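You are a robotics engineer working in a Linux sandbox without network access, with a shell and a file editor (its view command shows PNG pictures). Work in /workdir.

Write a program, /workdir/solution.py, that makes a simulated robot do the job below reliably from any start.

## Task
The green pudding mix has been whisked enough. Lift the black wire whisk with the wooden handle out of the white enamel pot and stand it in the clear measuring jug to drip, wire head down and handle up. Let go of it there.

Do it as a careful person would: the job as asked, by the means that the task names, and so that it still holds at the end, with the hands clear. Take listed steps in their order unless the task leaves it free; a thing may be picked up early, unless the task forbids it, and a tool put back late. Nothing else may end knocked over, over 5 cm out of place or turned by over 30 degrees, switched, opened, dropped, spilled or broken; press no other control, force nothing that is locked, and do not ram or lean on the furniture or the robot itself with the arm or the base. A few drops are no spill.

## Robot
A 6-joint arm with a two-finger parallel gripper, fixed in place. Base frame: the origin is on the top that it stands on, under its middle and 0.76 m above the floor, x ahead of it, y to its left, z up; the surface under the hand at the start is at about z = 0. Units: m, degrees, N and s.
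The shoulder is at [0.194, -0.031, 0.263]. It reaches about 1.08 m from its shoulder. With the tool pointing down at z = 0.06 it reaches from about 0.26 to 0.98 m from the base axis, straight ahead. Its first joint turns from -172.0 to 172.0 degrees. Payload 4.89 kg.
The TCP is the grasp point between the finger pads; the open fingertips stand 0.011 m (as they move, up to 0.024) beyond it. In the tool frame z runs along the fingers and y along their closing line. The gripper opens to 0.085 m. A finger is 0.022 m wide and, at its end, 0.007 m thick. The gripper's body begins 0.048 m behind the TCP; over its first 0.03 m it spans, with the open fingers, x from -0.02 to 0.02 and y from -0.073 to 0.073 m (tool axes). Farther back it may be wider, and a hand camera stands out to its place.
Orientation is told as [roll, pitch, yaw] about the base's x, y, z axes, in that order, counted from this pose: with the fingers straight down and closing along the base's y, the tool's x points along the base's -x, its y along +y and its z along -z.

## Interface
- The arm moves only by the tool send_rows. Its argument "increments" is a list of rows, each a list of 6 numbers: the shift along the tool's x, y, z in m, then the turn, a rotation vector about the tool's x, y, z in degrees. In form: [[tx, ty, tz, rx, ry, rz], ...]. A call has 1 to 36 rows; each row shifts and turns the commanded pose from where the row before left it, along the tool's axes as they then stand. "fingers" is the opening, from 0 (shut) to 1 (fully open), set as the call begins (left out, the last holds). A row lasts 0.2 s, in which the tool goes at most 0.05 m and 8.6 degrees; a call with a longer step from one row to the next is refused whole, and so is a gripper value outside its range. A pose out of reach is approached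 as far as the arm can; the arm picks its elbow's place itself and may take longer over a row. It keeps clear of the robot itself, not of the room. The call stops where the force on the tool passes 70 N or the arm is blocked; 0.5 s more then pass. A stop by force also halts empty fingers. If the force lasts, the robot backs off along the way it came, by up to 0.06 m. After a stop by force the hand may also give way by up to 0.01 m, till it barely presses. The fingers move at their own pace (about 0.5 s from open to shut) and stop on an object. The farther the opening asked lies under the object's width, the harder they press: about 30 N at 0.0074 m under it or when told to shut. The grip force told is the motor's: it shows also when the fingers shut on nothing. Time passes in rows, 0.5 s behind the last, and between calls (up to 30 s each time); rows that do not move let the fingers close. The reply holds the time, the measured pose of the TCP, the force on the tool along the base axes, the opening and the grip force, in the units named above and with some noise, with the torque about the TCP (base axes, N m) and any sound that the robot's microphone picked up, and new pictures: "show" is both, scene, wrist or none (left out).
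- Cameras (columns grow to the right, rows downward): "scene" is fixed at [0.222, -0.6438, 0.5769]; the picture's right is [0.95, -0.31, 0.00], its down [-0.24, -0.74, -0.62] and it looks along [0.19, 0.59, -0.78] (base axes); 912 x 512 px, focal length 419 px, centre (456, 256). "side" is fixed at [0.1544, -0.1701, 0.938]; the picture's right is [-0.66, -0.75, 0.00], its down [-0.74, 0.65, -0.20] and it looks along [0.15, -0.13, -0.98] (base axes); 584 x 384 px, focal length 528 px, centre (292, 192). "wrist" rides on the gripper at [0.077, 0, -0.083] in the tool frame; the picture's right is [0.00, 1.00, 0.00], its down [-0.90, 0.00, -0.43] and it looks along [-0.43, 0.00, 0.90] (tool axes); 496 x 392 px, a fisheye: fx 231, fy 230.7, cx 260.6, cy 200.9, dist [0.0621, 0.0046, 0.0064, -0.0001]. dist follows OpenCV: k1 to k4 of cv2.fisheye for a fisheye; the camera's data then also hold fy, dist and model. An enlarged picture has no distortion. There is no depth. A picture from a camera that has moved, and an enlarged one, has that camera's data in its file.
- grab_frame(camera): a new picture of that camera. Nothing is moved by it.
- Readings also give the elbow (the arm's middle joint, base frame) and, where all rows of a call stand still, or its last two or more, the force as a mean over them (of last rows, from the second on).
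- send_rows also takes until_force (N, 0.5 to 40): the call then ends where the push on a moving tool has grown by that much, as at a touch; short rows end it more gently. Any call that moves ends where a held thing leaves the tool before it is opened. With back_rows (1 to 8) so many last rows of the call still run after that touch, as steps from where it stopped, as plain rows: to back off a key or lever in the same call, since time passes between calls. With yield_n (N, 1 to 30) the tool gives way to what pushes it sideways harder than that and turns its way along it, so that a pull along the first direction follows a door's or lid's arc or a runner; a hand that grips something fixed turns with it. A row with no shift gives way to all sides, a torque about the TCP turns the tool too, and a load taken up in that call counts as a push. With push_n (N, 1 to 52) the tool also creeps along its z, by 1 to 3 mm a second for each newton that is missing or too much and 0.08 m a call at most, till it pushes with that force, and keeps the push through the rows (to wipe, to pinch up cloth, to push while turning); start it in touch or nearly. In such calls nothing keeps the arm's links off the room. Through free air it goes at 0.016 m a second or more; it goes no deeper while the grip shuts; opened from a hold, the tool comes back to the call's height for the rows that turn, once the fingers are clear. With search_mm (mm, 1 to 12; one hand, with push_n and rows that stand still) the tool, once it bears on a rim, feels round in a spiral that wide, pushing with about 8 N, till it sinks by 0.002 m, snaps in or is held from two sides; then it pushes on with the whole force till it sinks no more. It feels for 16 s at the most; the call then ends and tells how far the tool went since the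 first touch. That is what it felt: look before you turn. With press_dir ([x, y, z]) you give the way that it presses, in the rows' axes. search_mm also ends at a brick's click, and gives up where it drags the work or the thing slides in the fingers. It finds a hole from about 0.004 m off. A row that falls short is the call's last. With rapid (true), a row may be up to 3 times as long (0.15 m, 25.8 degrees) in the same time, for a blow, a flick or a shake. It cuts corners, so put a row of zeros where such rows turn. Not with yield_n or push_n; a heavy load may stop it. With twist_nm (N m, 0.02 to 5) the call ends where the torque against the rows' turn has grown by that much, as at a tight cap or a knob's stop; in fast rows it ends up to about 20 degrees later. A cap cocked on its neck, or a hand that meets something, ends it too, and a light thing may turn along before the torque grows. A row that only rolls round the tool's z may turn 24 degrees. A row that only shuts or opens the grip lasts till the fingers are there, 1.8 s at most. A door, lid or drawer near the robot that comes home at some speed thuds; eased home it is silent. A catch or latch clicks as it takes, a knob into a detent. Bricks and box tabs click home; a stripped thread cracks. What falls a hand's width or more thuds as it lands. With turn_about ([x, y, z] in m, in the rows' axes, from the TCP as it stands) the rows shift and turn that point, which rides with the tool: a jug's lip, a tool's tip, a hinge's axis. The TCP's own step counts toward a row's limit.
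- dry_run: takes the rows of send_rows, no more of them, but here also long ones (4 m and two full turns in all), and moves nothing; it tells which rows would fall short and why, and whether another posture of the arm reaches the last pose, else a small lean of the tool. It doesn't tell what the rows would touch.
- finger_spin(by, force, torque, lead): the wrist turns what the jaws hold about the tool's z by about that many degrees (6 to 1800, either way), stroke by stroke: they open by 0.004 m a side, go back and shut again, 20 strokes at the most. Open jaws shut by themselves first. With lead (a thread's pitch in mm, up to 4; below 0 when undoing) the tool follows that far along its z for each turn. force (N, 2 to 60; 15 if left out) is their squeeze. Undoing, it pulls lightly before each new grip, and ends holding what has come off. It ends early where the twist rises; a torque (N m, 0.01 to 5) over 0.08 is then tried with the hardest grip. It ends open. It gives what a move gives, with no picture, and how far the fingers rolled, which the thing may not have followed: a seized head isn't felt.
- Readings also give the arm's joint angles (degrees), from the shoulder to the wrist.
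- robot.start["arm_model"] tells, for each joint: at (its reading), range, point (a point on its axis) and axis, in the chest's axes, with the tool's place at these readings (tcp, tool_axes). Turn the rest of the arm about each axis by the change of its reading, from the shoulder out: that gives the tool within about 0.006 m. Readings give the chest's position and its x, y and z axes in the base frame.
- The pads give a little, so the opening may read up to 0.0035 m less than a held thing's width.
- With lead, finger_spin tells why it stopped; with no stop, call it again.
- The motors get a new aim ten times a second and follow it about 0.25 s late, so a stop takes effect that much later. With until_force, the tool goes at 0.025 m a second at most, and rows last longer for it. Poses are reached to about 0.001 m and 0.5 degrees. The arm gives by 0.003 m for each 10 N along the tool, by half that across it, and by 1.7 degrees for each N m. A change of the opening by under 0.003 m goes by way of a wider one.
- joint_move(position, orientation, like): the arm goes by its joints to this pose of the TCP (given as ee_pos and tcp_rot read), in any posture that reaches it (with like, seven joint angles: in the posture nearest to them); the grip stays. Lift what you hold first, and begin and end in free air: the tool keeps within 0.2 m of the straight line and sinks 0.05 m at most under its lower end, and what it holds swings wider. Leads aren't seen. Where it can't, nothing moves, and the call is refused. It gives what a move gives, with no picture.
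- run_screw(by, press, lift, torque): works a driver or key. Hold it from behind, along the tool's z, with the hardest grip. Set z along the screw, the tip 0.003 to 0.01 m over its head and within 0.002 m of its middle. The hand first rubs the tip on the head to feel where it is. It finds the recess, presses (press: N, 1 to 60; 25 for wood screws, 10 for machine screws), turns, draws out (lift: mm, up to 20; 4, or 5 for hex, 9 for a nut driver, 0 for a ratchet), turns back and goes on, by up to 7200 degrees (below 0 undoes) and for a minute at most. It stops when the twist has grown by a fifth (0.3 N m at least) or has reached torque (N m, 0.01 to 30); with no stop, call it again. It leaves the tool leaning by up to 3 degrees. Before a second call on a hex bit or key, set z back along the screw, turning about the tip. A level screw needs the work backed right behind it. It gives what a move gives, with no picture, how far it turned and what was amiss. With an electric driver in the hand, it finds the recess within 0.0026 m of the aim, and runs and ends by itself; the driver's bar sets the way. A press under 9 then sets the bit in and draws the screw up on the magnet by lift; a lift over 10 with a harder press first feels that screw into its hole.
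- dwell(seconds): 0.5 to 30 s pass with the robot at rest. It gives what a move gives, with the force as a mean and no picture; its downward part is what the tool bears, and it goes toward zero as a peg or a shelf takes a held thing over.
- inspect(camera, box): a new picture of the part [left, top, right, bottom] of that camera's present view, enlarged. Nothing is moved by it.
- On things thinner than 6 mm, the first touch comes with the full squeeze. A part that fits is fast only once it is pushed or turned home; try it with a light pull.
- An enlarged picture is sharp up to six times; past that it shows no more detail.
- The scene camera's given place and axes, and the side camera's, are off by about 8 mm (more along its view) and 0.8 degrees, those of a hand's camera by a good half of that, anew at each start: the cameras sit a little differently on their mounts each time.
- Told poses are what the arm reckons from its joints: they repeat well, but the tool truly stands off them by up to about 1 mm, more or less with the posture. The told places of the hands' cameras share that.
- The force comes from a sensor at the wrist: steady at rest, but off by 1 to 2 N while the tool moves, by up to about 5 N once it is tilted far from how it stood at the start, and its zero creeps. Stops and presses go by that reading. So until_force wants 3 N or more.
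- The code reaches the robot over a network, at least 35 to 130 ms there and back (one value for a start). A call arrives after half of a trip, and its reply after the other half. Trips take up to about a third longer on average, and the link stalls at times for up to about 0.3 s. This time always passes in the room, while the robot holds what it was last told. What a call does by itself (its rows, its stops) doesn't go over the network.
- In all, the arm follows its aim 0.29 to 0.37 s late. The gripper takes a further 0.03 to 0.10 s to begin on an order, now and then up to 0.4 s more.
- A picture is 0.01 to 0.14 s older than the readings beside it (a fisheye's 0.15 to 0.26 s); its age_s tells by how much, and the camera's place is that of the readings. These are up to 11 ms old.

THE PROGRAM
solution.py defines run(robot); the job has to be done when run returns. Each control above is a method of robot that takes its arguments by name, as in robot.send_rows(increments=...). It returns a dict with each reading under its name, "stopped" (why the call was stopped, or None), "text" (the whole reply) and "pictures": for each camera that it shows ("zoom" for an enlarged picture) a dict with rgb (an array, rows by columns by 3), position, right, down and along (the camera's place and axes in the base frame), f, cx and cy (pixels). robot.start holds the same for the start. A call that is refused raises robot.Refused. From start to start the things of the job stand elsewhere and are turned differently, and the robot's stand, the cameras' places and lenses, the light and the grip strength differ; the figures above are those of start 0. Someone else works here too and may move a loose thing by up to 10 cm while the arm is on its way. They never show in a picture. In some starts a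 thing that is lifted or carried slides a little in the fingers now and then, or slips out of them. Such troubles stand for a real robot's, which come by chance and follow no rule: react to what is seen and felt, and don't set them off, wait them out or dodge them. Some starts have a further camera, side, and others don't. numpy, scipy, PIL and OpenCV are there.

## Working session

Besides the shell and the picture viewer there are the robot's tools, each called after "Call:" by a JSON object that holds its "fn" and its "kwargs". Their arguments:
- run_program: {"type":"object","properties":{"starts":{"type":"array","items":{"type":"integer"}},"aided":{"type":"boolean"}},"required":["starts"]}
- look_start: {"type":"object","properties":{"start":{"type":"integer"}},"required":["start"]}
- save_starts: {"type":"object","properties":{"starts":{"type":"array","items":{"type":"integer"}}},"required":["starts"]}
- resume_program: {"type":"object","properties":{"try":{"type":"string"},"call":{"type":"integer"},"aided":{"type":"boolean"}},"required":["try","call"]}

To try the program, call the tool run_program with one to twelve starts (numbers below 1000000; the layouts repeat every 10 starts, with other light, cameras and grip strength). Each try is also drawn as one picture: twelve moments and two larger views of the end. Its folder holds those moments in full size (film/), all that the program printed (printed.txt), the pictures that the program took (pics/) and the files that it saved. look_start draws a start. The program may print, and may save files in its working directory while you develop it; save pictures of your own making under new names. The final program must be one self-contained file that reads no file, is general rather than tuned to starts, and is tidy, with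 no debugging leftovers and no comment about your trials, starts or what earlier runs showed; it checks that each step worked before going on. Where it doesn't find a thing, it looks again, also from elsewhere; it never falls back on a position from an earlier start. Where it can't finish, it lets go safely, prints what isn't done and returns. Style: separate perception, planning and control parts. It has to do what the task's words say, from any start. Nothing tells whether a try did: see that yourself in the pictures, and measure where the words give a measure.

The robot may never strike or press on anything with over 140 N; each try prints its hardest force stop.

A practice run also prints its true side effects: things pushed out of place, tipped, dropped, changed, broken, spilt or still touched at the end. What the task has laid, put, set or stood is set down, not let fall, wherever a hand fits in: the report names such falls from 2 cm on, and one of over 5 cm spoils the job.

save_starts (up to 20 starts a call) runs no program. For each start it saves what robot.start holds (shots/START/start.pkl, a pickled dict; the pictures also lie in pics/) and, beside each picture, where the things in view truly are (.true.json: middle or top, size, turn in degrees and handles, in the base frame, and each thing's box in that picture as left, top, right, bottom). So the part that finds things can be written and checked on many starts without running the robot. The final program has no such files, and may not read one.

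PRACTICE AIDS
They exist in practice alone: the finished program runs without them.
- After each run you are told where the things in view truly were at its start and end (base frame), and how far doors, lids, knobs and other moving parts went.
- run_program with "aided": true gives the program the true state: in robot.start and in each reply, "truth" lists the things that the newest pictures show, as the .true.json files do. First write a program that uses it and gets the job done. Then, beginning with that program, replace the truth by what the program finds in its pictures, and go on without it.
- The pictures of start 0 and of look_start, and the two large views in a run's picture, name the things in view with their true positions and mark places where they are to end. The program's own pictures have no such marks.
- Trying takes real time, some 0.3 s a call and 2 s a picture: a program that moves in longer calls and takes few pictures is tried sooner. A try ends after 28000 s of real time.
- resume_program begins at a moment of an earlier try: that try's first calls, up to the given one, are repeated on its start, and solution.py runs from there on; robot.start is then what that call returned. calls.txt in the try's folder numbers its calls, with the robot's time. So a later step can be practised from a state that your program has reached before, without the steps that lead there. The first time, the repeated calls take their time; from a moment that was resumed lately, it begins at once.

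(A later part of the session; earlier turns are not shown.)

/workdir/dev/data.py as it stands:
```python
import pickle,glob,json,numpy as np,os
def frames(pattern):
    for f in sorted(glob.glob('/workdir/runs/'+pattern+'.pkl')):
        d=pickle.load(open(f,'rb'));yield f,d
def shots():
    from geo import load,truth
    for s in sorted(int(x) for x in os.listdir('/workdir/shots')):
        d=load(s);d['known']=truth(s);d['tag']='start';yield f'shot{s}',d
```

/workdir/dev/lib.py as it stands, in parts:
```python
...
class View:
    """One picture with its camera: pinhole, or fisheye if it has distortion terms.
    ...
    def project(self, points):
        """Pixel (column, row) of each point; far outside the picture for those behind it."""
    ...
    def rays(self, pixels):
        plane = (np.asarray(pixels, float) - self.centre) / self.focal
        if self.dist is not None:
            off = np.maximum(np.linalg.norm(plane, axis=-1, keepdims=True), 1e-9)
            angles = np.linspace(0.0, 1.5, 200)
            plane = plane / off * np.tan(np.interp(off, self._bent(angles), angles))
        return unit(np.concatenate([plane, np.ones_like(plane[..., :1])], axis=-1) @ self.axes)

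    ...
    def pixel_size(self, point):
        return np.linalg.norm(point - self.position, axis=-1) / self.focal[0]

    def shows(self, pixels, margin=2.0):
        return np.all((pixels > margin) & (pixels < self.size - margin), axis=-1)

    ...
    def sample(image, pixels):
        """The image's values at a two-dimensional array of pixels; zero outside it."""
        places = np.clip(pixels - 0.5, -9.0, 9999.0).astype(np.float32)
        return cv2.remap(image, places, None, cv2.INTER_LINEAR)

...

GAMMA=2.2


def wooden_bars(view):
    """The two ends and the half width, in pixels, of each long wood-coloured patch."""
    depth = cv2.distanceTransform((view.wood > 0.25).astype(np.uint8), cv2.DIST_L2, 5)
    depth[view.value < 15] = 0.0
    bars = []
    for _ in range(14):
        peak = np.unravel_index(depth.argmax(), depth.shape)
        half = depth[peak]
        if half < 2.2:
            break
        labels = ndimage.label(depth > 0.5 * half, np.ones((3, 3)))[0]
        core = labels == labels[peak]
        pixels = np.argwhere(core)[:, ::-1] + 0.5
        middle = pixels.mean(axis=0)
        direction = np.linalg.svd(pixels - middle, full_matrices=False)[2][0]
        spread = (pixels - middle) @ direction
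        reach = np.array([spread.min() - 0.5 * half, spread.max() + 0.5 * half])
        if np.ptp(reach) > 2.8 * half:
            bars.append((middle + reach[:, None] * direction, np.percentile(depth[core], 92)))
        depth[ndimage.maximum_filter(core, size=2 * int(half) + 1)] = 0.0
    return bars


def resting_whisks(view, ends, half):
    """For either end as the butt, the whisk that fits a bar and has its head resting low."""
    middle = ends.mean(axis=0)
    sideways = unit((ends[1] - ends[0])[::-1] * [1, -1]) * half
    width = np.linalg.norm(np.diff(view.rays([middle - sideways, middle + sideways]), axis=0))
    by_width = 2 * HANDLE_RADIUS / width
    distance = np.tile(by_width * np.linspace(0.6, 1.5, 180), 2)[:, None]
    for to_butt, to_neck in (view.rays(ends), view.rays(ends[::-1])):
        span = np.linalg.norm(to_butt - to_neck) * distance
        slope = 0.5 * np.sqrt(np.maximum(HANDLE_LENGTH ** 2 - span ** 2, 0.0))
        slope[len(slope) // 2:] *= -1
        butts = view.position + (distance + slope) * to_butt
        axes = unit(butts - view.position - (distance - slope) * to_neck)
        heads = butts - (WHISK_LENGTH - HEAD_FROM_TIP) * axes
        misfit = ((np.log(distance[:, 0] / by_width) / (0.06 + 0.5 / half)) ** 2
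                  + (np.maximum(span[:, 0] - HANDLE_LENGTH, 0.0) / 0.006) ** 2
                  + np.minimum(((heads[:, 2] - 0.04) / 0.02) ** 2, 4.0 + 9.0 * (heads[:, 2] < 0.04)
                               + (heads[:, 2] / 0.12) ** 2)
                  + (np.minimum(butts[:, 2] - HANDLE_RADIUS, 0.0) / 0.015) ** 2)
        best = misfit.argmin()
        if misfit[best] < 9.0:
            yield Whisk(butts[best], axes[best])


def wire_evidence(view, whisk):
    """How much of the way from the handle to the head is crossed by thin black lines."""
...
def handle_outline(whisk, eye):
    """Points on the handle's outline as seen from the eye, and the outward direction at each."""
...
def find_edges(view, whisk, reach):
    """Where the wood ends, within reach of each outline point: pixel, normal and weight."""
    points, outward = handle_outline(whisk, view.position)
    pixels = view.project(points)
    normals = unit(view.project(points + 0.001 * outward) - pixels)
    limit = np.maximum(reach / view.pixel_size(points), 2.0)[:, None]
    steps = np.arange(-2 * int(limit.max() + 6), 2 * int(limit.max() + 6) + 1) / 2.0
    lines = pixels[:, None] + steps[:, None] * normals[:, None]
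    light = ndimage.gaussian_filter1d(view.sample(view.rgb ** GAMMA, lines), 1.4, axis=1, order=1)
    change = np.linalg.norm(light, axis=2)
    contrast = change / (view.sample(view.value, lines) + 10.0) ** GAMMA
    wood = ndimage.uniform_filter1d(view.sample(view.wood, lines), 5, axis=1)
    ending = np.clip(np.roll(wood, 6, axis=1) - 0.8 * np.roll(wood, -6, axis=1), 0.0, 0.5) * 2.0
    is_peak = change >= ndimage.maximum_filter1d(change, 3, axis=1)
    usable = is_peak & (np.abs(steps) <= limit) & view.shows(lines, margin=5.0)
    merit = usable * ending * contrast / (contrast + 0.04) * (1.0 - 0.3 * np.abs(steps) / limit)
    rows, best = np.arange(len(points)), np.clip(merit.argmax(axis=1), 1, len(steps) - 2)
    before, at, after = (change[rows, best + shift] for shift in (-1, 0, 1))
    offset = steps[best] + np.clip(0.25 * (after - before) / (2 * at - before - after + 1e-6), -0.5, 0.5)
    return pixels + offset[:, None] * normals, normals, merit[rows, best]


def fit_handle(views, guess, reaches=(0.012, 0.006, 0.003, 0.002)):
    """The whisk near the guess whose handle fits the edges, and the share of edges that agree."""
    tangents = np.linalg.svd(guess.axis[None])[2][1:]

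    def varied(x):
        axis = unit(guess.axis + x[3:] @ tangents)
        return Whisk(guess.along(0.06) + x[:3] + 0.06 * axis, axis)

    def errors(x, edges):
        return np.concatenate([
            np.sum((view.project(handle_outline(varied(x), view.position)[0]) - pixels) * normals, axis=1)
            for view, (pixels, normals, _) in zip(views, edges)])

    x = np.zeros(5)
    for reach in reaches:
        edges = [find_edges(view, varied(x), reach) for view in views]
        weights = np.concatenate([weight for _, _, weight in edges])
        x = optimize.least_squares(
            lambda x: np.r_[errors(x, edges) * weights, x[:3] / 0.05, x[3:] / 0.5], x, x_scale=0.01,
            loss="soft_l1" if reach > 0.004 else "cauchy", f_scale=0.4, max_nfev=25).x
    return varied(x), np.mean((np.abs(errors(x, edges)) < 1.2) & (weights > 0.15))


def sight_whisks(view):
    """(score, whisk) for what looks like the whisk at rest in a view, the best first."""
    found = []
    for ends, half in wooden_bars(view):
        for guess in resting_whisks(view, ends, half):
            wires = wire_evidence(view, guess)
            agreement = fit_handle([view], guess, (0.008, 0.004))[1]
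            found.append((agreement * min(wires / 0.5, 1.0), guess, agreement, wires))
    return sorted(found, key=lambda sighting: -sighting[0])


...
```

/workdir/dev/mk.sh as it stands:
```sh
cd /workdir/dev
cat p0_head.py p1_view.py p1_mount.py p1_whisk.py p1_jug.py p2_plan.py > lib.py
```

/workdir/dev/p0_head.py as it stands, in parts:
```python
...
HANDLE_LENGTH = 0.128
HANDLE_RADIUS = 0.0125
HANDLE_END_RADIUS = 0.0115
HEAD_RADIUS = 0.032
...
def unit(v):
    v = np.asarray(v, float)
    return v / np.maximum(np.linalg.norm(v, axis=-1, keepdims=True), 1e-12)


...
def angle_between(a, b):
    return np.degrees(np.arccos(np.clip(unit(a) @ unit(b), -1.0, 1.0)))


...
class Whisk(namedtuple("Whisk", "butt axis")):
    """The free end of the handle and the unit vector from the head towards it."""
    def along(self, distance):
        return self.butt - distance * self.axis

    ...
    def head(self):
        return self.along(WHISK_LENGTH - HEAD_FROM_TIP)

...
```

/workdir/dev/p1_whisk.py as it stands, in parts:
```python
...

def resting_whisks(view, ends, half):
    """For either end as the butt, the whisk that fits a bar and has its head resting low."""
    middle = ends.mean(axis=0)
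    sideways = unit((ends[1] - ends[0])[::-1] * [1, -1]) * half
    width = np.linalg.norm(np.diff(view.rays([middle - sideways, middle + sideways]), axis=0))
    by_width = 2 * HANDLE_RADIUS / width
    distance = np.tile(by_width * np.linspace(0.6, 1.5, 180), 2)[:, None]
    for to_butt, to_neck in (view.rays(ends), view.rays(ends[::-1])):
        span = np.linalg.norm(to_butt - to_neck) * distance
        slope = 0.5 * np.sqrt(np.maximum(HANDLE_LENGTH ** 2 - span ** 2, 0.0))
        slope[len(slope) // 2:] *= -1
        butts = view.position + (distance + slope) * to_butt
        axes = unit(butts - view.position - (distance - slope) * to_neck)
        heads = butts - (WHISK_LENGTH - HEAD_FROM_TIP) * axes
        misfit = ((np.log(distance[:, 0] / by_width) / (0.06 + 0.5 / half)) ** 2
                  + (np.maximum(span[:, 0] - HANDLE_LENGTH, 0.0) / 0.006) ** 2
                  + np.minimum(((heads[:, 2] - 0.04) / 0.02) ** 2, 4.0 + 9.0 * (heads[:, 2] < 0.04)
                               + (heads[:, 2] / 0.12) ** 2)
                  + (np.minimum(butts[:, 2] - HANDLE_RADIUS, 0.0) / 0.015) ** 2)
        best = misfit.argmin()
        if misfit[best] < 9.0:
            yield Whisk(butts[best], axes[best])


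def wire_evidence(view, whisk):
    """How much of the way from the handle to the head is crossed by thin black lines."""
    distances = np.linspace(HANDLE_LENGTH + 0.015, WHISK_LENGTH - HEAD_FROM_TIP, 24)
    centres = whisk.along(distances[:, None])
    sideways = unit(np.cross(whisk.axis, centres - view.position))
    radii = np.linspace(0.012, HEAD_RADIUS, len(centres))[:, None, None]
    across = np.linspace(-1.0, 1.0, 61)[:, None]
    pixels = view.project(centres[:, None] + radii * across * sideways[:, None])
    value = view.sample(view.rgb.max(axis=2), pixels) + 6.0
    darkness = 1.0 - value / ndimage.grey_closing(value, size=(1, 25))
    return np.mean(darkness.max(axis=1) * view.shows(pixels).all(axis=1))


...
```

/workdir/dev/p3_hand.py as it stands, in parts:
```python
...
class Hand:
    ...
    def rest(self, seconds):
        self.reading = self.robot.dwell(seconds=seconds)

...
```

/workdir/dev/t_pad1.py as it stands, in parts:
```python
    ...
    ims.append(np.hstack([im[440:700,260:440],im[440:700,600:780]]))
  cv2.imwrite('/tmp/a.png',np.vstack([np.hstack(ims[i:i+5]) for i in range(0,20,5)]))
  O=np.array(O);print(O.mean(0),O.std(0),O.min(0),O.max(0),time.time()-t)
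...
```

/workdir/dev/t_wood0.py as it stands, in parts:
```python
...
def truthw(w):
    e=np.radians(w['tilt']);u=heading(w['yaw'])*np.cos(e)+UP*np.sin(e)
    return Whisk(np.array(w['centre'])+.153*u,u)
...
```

```bash
cd /workdir/dev; python3 - <<'E'
s=open('p1_whisk.py').read()
s=s.replace("\nGAMMA=2.2\n","").replace("view.rgb ** GAMMA","view.rgb ** 1.6").replace("** GAMMA","** 1.6").replace("contrast + 0.04","contrast + 0.03")
s=s.replace('''    limit = np.maximum(reach / view.pixel_size(points), 2.0)[:, None]
''','''    lengthwise = np.abs(outward @ whisk.axis) > 0.1
    limit = np.maximum(np.where(lengthwise, 2.5, 1.0) * reach / view.pixel_size(points), 2.0)[:, None]
''')
a=s.index('def fit_handle');b=s.index('def sight_whisks')
s=s[:a]+'''def fit_handle(view, guess, reaches=(0.010, 0.005, 0.0025, 0.0015)):
    """The whisk near the guess whose handle fits the edges, and the share of them that agree."""
    tangents = np.linalg.svd(guess.axis[None])[2][1:]

    def varied(x):
        axis = unit(guess.axis + x[3:] @ tangents)
        return Whisk(guess.along(0.06) + x[:3] + 0.06 * axis, axis)

    def outline(x):
        return view.project(handle_outline(varied(x), view.position)[0])

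    def errors(x):
        return np.sum((outline(x) - edges) * normals, axis=1)

    x = np.zeros(5)
    for reach in reaches:
        edges, normals, weights = find_edges(view, varied(x), reach)
        x = optimize.least_squares(
            lambda x: np.r_[errors(x) * weights, x[:3] / 0.05, x[3:] / 0.5], x, x_scale=0.01,
            loss="soft_l1" if reach > 0.004 else "cauchy", f_scale=0.4, max_nfev=25).x
    tolerance = max(1.2, 0.0006 / view.pixel_size(guess.butt))
    agreeing = (np.abs(errors(x)) < tolerance) & (weights > 0.15)
    return varied(x), agreeing.sum() / max(view.shows(outline(x), 5.0).sum(), len(agreeing) / 2)


'''+'''def sight_whisk(views):
    """The whisk at rest that shows best in any of the views, roughly placed; else None."""
    sightings = [(0.3, None)]
    for view in views:
        for ends, half in wooden_bars(view):
            for whisk in resting_whisks(view, ends, half):
                agreement = fit_handle(view, whisk, (0.006, 0.003))[1]
                sightings.append((agreement * wire_evidence(view, whisk), whisk))
    return max(sightings, key=lambda sighting: sighting[0])[1]
'''
open('p1_whisk.py','w').write(s)
E
sed -i 's/^HANDLE_LENGTH = .*/HANDLE_LENGTH = 0.124/; s/^HANDLE_RADIUS = .*/HANDLE_RADIUS = 0.0121/; s/^HANDLE_END_RADIUS = .*/HANDLE_END_RADIUS = 0.011/' p0_head.py; sh mk.sh
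cat > t_w1.py <<'E'
from lib import *
from data import *
from t_wood0 import truthw
import time
np.set_printoptions(suppress=True,linewidth=170,precision=2)
def allc(view):
    out=[]
    for ends,half in wooden_bars(view):
        for w in resting_whisks(view,ends,half):
            out.append((fit_handle(view,w,(.006,.003))[1],wire_evidence(view,w),w))
    return out
def rate(v,w):
    C=allc(v);T=[c for c in C if np.linalg.norm(c[2].along(.06)-w.along(.06))<.09 and angle_between(c[2].axis,w.axis)<50];F=[c for c in C if not any(c is t for t in T)]
    t=max(T,key=lambda c:c[0]*c[1],default=None);f=max(F,key=lambda c:c[0]*c[1],default=None)
    return (*(t[:2] if t else (0,0)),*(f[:2] if f else (0,0)),1e3*np.linalg.norm(t[2].butt-w.butt) if t else 0,angle_between(t[2].axis,w.axis) if t else 0)
if __name__=='__main__':
  t0=time.time()
  for c in('scene','side','wrist'):
    R=np.array([rate(View(d['pictures'][c]),truthw(d['known']['whisk'])) for f,d in shots()])
    print(c,'true',np.sort(R[:,0]*R[:,1]),'false',np.sort(R[:,2]*R[:,3])[::-1][:15],'err',np.sort(R[:,4]).round()[::-3],np.sort(R[:,5]).round()[::-3],sep='\n')
    print(R[np.argsort(-R[:,2]*R[:,3])[:4]])
  for t in('vwhisk','pre'):
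    for f,d in frames(f'004*/*{t}_wrist'): print(t,np.array(rate(View(d['pictures']['wrist']),truthw(d['known']['whisk']))))
  print(time.time()-t0)
E
python3 t_w1.py
```

```text
scene
true
[0.   0.   0.   0.   0.47 0.51 0.6  0.61 0.62 0.62 0.64 0.65 0.65 0.66 0.68 0.68 0.69 0.69 0.7  0.71 0.71 0.73 0.73 0.73 0.73 0.76 0.77 0.77 0.78 0.8  0.81 0.81 0.82
 0.83 0.84 0.85 0.86 0.87 0.89 0.9 ]
false
[0.67 0.6  0.6  0.52 0.51 0.5  0.44 0.43 0.42 0.4  0.39 0.39 0.39 0.37 0.37]
err
[122.  94.  88.  67.  67.  63.  57.  52.  49.  40.  35.  25.   0.   0.]
[31. 26. 25. 19. 16. 16. 15. 14. 13. 11.  9.  6.  0.  0.]
[[ 0.78  0.78  0.83  0.8  62.83 10.31]
 [ 0.94  0.7   0.89  0.68 30.49  6.31]
 [ 0.    0.    0.91  0.66  0.    0.  ]
 [ 0.    0.    0.91  0.58  0.    0.  ]]
side
true
[0.   0.   0.   0.   0.   0.   0.36 0.41 0.53 0.54 0.55 0.57 0.58 0.62 0.64 0.64 0.64 0.66 0.67 0.68 0.69 0.74 0.74 0.75 0.76 0.77 0.77 0.77 0.78 0.81 0.82 0.82 0.82
 0.83 0.84 0.86 0.86 0.86 0.87 0.88]
false
[0.79 0.78 0.71 0.63 0.48 0.41 0.31 0.26 0.25 0.25 0.25 0.24 0.24 0.23 0.23]
err
[119. 106. 102.  94.  81.  78.  65.  63.  57.  46.  28.   7.   0.   0.]
[36. 27. 27. 25. 21. 20. 18. 17. 14. 14. 13.  1.  0.  0.]
[[0.   0.   1.   0.79 0.   0.  ]
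 [0.   0.   0.91 0.86 0.   0.  ]
 [0.   0.   0.94 0.75 0.   0.  ]
 [0.   0.   0.91 0.69 0.   0.  ]]
wrist
true
[0.   0.   0.   0.   0.   0.   0.   0.   0.   0.   0.   0.   0.   0.   0.   0.   0.   0.   0.   0.   0.   0.   0.   0.06 0.1  0.11 0.27 0.27 0.31 0.34 0.35 0.42 0.44
 0.49 0.55 0.56 0.61 0.62 0.67 0.72]
false
[0.7  0.63 0.57 0.48 0.44 0.41 0.4  0.39 0.39 0.37 0.36 0.36 0.33 0.31 0.26]
err
[97. 58. 44. 30. 26. 18.  8.  0.  0.  0.  0.  0.  0.  0.]
[39. 35. 20. 16. 12.  8.  3.  0.  0.  0.  0.  0.  0.  0.]
[[ 0.    0.    0.97  0.72  0.    0.  ]
 [ 0.81  0.33  0.85  0.74 48.35 38.98]
 [ 0.96  0.44  0.91  0.63 97.41 19.09]
 [ 0.96  0.28  0.83  0.58 29.99 11.74]]
vwhisk [ 0.98  0.64  0.96  0.24 23.95  2.01]
vwhisk [ 0.98  0.74  0.76  0.33 24.13  2.01]
vwhisk [ 1.    0.76  0.54  0.41 18.65  1.69]
vwhisk [1.   0.74 1.   0.28 3.44 0.64]
vwhisk [ 0.96  0.64  0.98  0.21 16.37  0.24]
vwhisk [ 0.94  0.73  0.87  0.44 40.02  4.66]
pre [0.83 0.51 0.83 0.13 8.05 5.59]
pre [0.98 0.69 0.67 0.12 5.76 4.84]
pre [1.   0.76 0.56 0.43 9.99 3.08]
pre [0.98 0.78 0.94 0.19 3.11 2.78]
pre [1.   0.5  0.98 0.13 9.22 8.43]
pre [ 0.87  0.75  0.54  0.18 33.61  2.69]
25.28359341621399
```

```bash
cd /workdir/dev; cat > t_w2.py <<'E'
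from t_w1 import *
ims=[];H=[]
for c in('scene','side','wrist'):
  for f,d in shots():
    v=View(d['pictures'][c]);w=truthw(d['known']['whisk']);m=v.project(w.along(.06))
    for ends,half in wooden_bars(v):
        true=np.linalg.norm(ends.mean(0)-m)<20
        if true and c!='wrist': H.append((half,.0121/v.pixel_size(w.along(.06)),np.linalg.norm(ends[0]-ends[1]),np.linalg.norm(v.project(w.butt)-v.project(w.along(.124)))))
        for g in resting_whisks(v,ends,half):
            a,b=fit_handle(v,g,(.006,.003))[1],wire_evidence(v,g)
            if a*b>.36 and not(true and angle_between(g.axis,w.axis)<70):
                p=ends.mean(0).astype(int);im=v.rgb[...,::-1].astype(np.uint8).copy()
                cv2.circle(im,tuple(v.project(g.butt).astype(int)),2,(0,0,255),-1);cv2.circle(im,tuple(v.project(g.head).astype(int)),3,(0,255,255),-1)
                im=cv2.resize(cv2.getRectSubPix(im,(160,160),tuple(map(float,p))),(320,320));cv2.putText(im,f'{f} {c} {a:.2f} {b:.2f}',(2,14),0,.5,(0,255,255));ims.append(im)
H=np.array(H);print(np.polyfit(H[:,1],H[:,0],1),(H[:,0]-H[:,1]).mean(),(H[:,0]-H[:,1]).std(),(H[:,2]-H[:,3]).mean(),(H[:,2]-H[:,3]).std(),np.median(H,0))
ims=ims[:24]
while len(ims)%6: ims.append(ims[0]*0)
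cv2.imwrite('/tmp/a.png',np.vstack([np.hstack(ims[i:i+6]) for i in range(0,len(ims),6)]))
E
python3 t_w2.py
```

```text
[0.85 0.25] -0.7189639234786045 0.9971703650866539 1.7306156289958003 13.471425732710804 [ 5.39  6.32 63.43 60.63]
```

View /tmp/a.png

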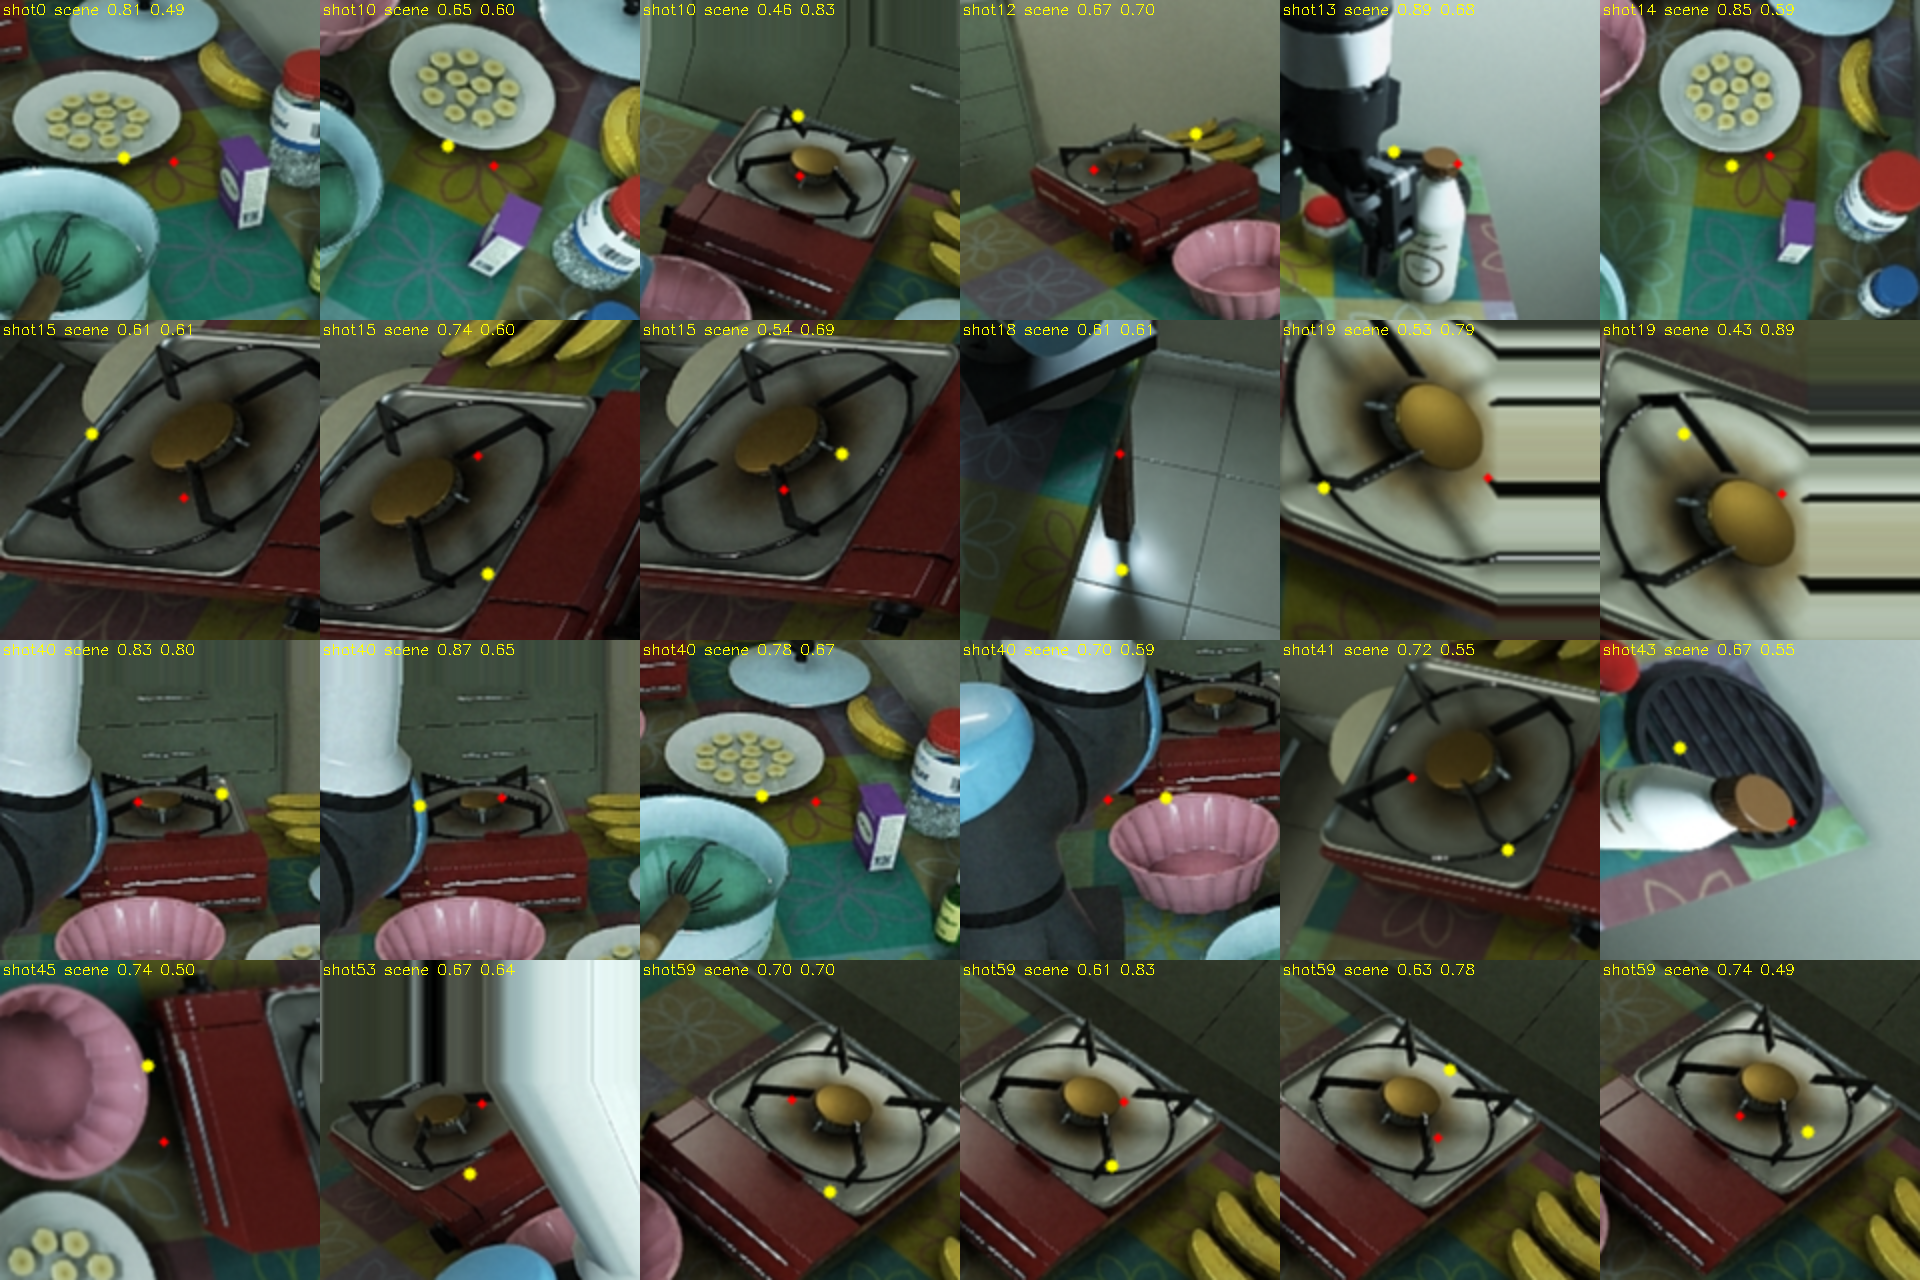

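```bash
cd /workdir/dev; python3 - <<'E'
s=open('p1_whisk.py').read()
s=s.replace("np.percentile(depth[core], 92)))","np.percentile(depth[core], 92) + 0.5))")
s=s.replace("(0.06 + 0.5 / half)","(0.05 + 1.0 / half)")
s=s.replace("tolerance = max(1.2, 0.0006 / view.pixel_size(guess.butt))","tolerance = max(0.7, 0.0008 / view.pixel_size(guess.butt))")
a=s.index('def sight_whisk')
s=s[:a]+'''def whisk_sightings(view):
    """(score from 0 to 1, roughly placed whisk) for all that could be the whisk at rest."""
    for ends, half in wooden_bars(view):
        length = np.linalg.norm(ends[1] - ends[0])
        fill = view.sample(view.wood, np.linspace(*ends, 30)[None]).mean()
        clarity = min(length / 40.0, 1.0) * min(length / half / 7.0, 1.0) * min(fill / 0.6, 1.0)
        for whisk in resting_whisks(view, ends, half) if clarity > 0.2 else ():
            fitted, agreement = fit_handle(view, whisk, (0.006, 0.003))
            yield clarity * agreement * wire_evidence(view, fitted), whisk
'''
open('p1_whisk.py','w').write(s)
E
sh mk.sh
cat > t_w1.py <<'E'
from lib import *
from data import *
from t_wood0 import truthw
import time
np.set_printoptions(suppress=True,linewidth=170,precision=2)
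def rate(v,w):
    C=list(whisk_sightings(v));T=[c for c in C if np.linalg.norm(c[1].along(.06)-w.along(.06))<.15 and angle_between(c[1].axis,w.axis)<60];F=[c for c in C if not any(c is t for t in T)]
    t=max(T,key=lambda c:c[0],default=None);f=max(F,key=lambda c:c[0],default=None)
    return (t[0] if t else 0,f[0] if f else 0,1e3*np.linalg.norm(t[1].butt-w.butt) if t else 0,angle_between(t[1].axis,w.axis) if t else 0)
if __name__=='__main__':
  t0=time.time();A=[]
  for c in('scene','side','wrist'):
    R=np.array([rate(View(d['pictures'][c]),truthw(d['known']['whisk'])) for f,d in shots()]);A.append(R)
    print(c,'true',np.sort(R[:,0]),'false',np.sort(R[:,1])[::-1][:15],'err',np.sort(R[:,2]).round()[::-3],np.sort(R[:,3]).round()[::-3],sep='\n')
    print([(f,R[i,:2]) for i,(f,d) in enumerate(shots()) if R[i,1]>.3 or(c=='scene' and R[i,0]<.4)])
  for t in('vwhisk','pre'):
    for f,d in frames(f'004*/*{t}_wrist'): print(t,np.array(rate(View(d['pictures']['wrist']),truthw(d['known']['whisk']))))
  print(time.time()-t0)
E
python3 t_w1.py
```

```text
scene
true
[0.4  0.45 0.51 0.52 0.56 0.59 0.62 0.63 0.64 0.64 0.65 0.65 0.66 0.68 0.68 0.68 0.69 0.7  0.7  0.71 0.71 0.72 0.73 0.73 0.73 0.74 0.74 0.74 0.75 0.77 0.77 0.8  0.8
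 0.8  0.82 0.83 0.84 0.85 0.85 0.88]
false
[0.27 0.27 0.27 0.27 0.24 0.24 0.23 0.23 0.23 0.22 0.22 0.2  0.2  0.2  0.2 ]
err
[169.  87.  66.  62.  56.  52.  50.  47.  44.  42.  36.  26.  16.  12.]
[39. 25. 17. 16. 16. 15. 13. 11. 11.  9.  6.  3.  3.  0.]
[('shot52', array([0.4 , 0.09]))]
side
true
[0.   0.22 0.33 0.34 0.42 0.42 0.47 0.48 0.51 0.52 0.53 0.56 0.56 0.59 0.59 0.6  0.62 0.64 0.64 0.66 0.66 0.66 0.68 0.69 0.71 0.72 0.74 0.76 0.78 0.78 0.78 0.79 0.8
 0.81 0.81 0.82 0.83 0.85 0.85 0.88]
false
[0.36 0.27 0.24 0.22 0.21 0.2  0.19 0.18 0.18 0.17 0.17 0.17 0.17 0.16 0.15]
err
[145. 131. 118. 103.  96.  91.  78.  74.  64.  62.  53.  39.  17.   0.]
[38. 33. 32. 27. 25. 22. 21. 20. 17. 15. 14. 13.  8.  0.]
[('shot11', array([0.59, 0.36]))]
wrist
true
[0.   0.   0.   0.   0.   0.   0.   0.   0.   0.   0.   0.   0.   0.   0.   0.   0.   0.   0.   0.07 0.09 0.09 0.11 0.11 0.27 0.3  0.32 0.33 0.34 0.34 0.44 0.45 0.45
 0.47 0.56 0.6  0.6  0.62 0.68 0.71]
false
[0.3  0.24 0.17 0.16 0.15 0.14 0.14 0.12 0.11 0.1  0.1  0.1  0.1  0.1  0.09]
err
[134. 116.  69.  64.  39.  29.  23.  12.   0.   0.   0.   0.   0.   0.]
[53. 40. 36. 26. 17. 10.  8.  2.  0.  0.  0.  0.  0.  0.]
[('shot46', array([0.6, 0.3]))]
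vwhisk [ 0.59  0.13 30.5   4.32]
vwhisk [ 0.68  0.17 33.51  5.69]
vwhisk [ 0.75  0.11 25.7   4.63]
vwhisk [0.69 0.36 5.35 1.06]
vwhisk [ 0.57  0.08 23.28  3.15]
vwhisk [ 0.66  0.17 51.95  8.9 ]
pre [0.41 0.1  3.98 3.53]
pre [ 0.71  0.08 15.88  1.47]
pre [ 0.78  0.14 19.16  0.56]
pre [0.78 0.19 9.29 0.36]
pre [0.5  0.12 7.56 5.99]
pre [ 0.68  0.08 39.87  4.48]
26.435001850128174
```

```bash
cd /workdir/dev; python3 - <<'E'
s=open('p1_whisk.py').read()
a=s.index('def resting_whisks');b=s.index('def wire_evidence')
s=s[:a]+'''def resting_whisks(view, ends, half):
    """For either end as the butt, the whisk that fits a bar, its head best resting low."""
    sideways = unit((ends[1] - ends[0])[::-1] * [1, -1]) * half
    width = np.linalg.norm(np.diff(view.rays(ends.mean(axis=0) + [sideways, -sideways]), axis=0))
    first, second = view.rays(ends)
    sight, length = unit(first + second), np.linalg.norm(first - second)
    stretch, slope = (grid.reshape(-1, 1) for grid in np.meshgrid(np.linspace(-0.4, 0.4, 81),
                                                                  np.linspace(-1.3, 1.3, 101)))
    distance = 2 * HANDLE_RADIUS / width * np.exp(stretch)
    span = HANDLE_LENGTH * np.cos(slope) + 2 * HANDLE_END_RADIUS * np.abs(np.sin(slope))
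    shape_misfit = ((stretch / (0.05 + 1.0 / half)) ** 2
                    + (np.log(span / distance / length) / (0.02 + 0.3 / half)) ** 2)[:, 0]
    for across in (first - second, second - first):
        axes = np.cos(slope) * unit(across) + np.sin(slope) * sight
        whisks = Whisk(view.position + distance * sight + HANDLE_LENGTH / 2 * axes, axes)
        raised = whisks.head[:, 2] - HEAD_RADIUS - 0.008
        misfit = (shape_misfit + np.minimum((raised / 0.015) ** 2, 5.0 + (raised / 0.06) ** 2)
                  + (np.minimum(whisks.butt[:, 2] - HANDLE_RADIUS, 0.0) / 0.015) ** 2
                  + 9.0 * (raised < -0.04))
        best = misfit.argmin()
        if misfit[best] < 10.0:
            yield Whisk(whisks.butt[best], axes[best])


'''+s[b:]
open('p1_whisk.py','w').write(s)
E
sh mk.sh; python3 t_w1.py
```

```text
scene
true
[0.36 0.39 0.4  0.47 0.49 0.53 0.55 0.6  0.62 0.63 0.65 0.65 0.66 0.66 0.67 0.67 0.68 0.69 0.7  0.7  0.71 0.72 0.72 0.73 0.75 0.76 0.76 0.77 0.77 0.78 0.78 0.79 0.8
 0.82 0.82 0.83 0.84 0.85 0.85 0.85]
false
[0.33 0.28 0.28 0.28 0.24 0.23 0.23 0.21 0.21 0.2  0.2  0.19 0.19 0.18 0.18]
err
[172.  82.  45.  29.  25.  23.  18.  16.  15.  12.   9.   7.   6.   3.]
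[39. 19. 11.  8.  6.  5.  3.  3.  2.  1.  1.  1.  1.  0.]
[('shot0', array([0.36, 0.  ])), ('shot19', array([0.62, 0.33])), ('shot52', array([0.39, 0.16]))]
side
true
[0.   0.23 0.37 0.42 0.46 0.51 0.51 0.54 0.54 0.57 0.58 0.6  0.6  0.61 0.63 0.64 0.64 0.66 0.66 0.67 0.68 0.69 0.71 0.73 0.75 0.76 0.76 0.8  0.81 0.81 0.81 0.82 0.82
 0.83 0.84 0.84 0.86 0.86 0.87 0.88]
false
[0.31 0.27 0.22 0.21 0.21 0.2  0.19 0.18 0.18 0.17 0.16 0.16 0.15 0.15 0.15]
err
[145. 108.  58.  42.  31.  27.  18.  17.  13.  11.  10.   9.   5.   0.]
[48. 25. 13. 10.  7.  5.  4.  3.  2.  2.  2.  1.  1.  0.]
[('shot11', array([0.57, 0.31]))]
wrist
true
[0.   0.   0.   0.   0.   0.   0.   0.   0.   0.   0.   0.   0.   0.   0.   0.   0.   0.   0.   0.   0.   0.   0.   0.05 0.07 0.11 0.19 0.27 0.3  0.32 0.38 0.41 0.43
 0.45 0.54 0.58 0.62 0.62 0.68 0.71]
false
[0.3  0.25 0.17 0.17 0.15 0.15 0.12 0.12 0.11 0.11 0.11 0.1  0.1  0.08 0.08]
err
[139.  76.  51.  42.  22.  11.   0.   0.   0.   0.   0.   0.   0.   0.]
[54. 34. 24. 10.  7.  2.  0.  0.  0.  0.  0.  0.  0.  0.]
[('shot46', array([0.58, 0.3 ]))]
vwhisk [0.58 0.12 8.82 1.75]
vwhisk [0.68 0.12 2.34 0.42]
vwhisk [0.75 0.11 9.   0.98]
vwhisk [ 0.71  0.19 19.52  3.31]
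vwhisk [ 0.56  0.08 11.76  2.16]
vwhisk [ 0.65  0.12 15.34  3.91]
pre [0.34 0.1  6.3  6.66]
pre [ 0.7   0.07 17.62  2.67]
pre [ 0.78  0.2  17.92  3.31]
pre [ 0.78  0.21 29.09  5.37]
pre [ 0.49  0.12 14.63  0.91]
pre [ 0.7   0.17 37.47 14.25]
19.590901851654053
```

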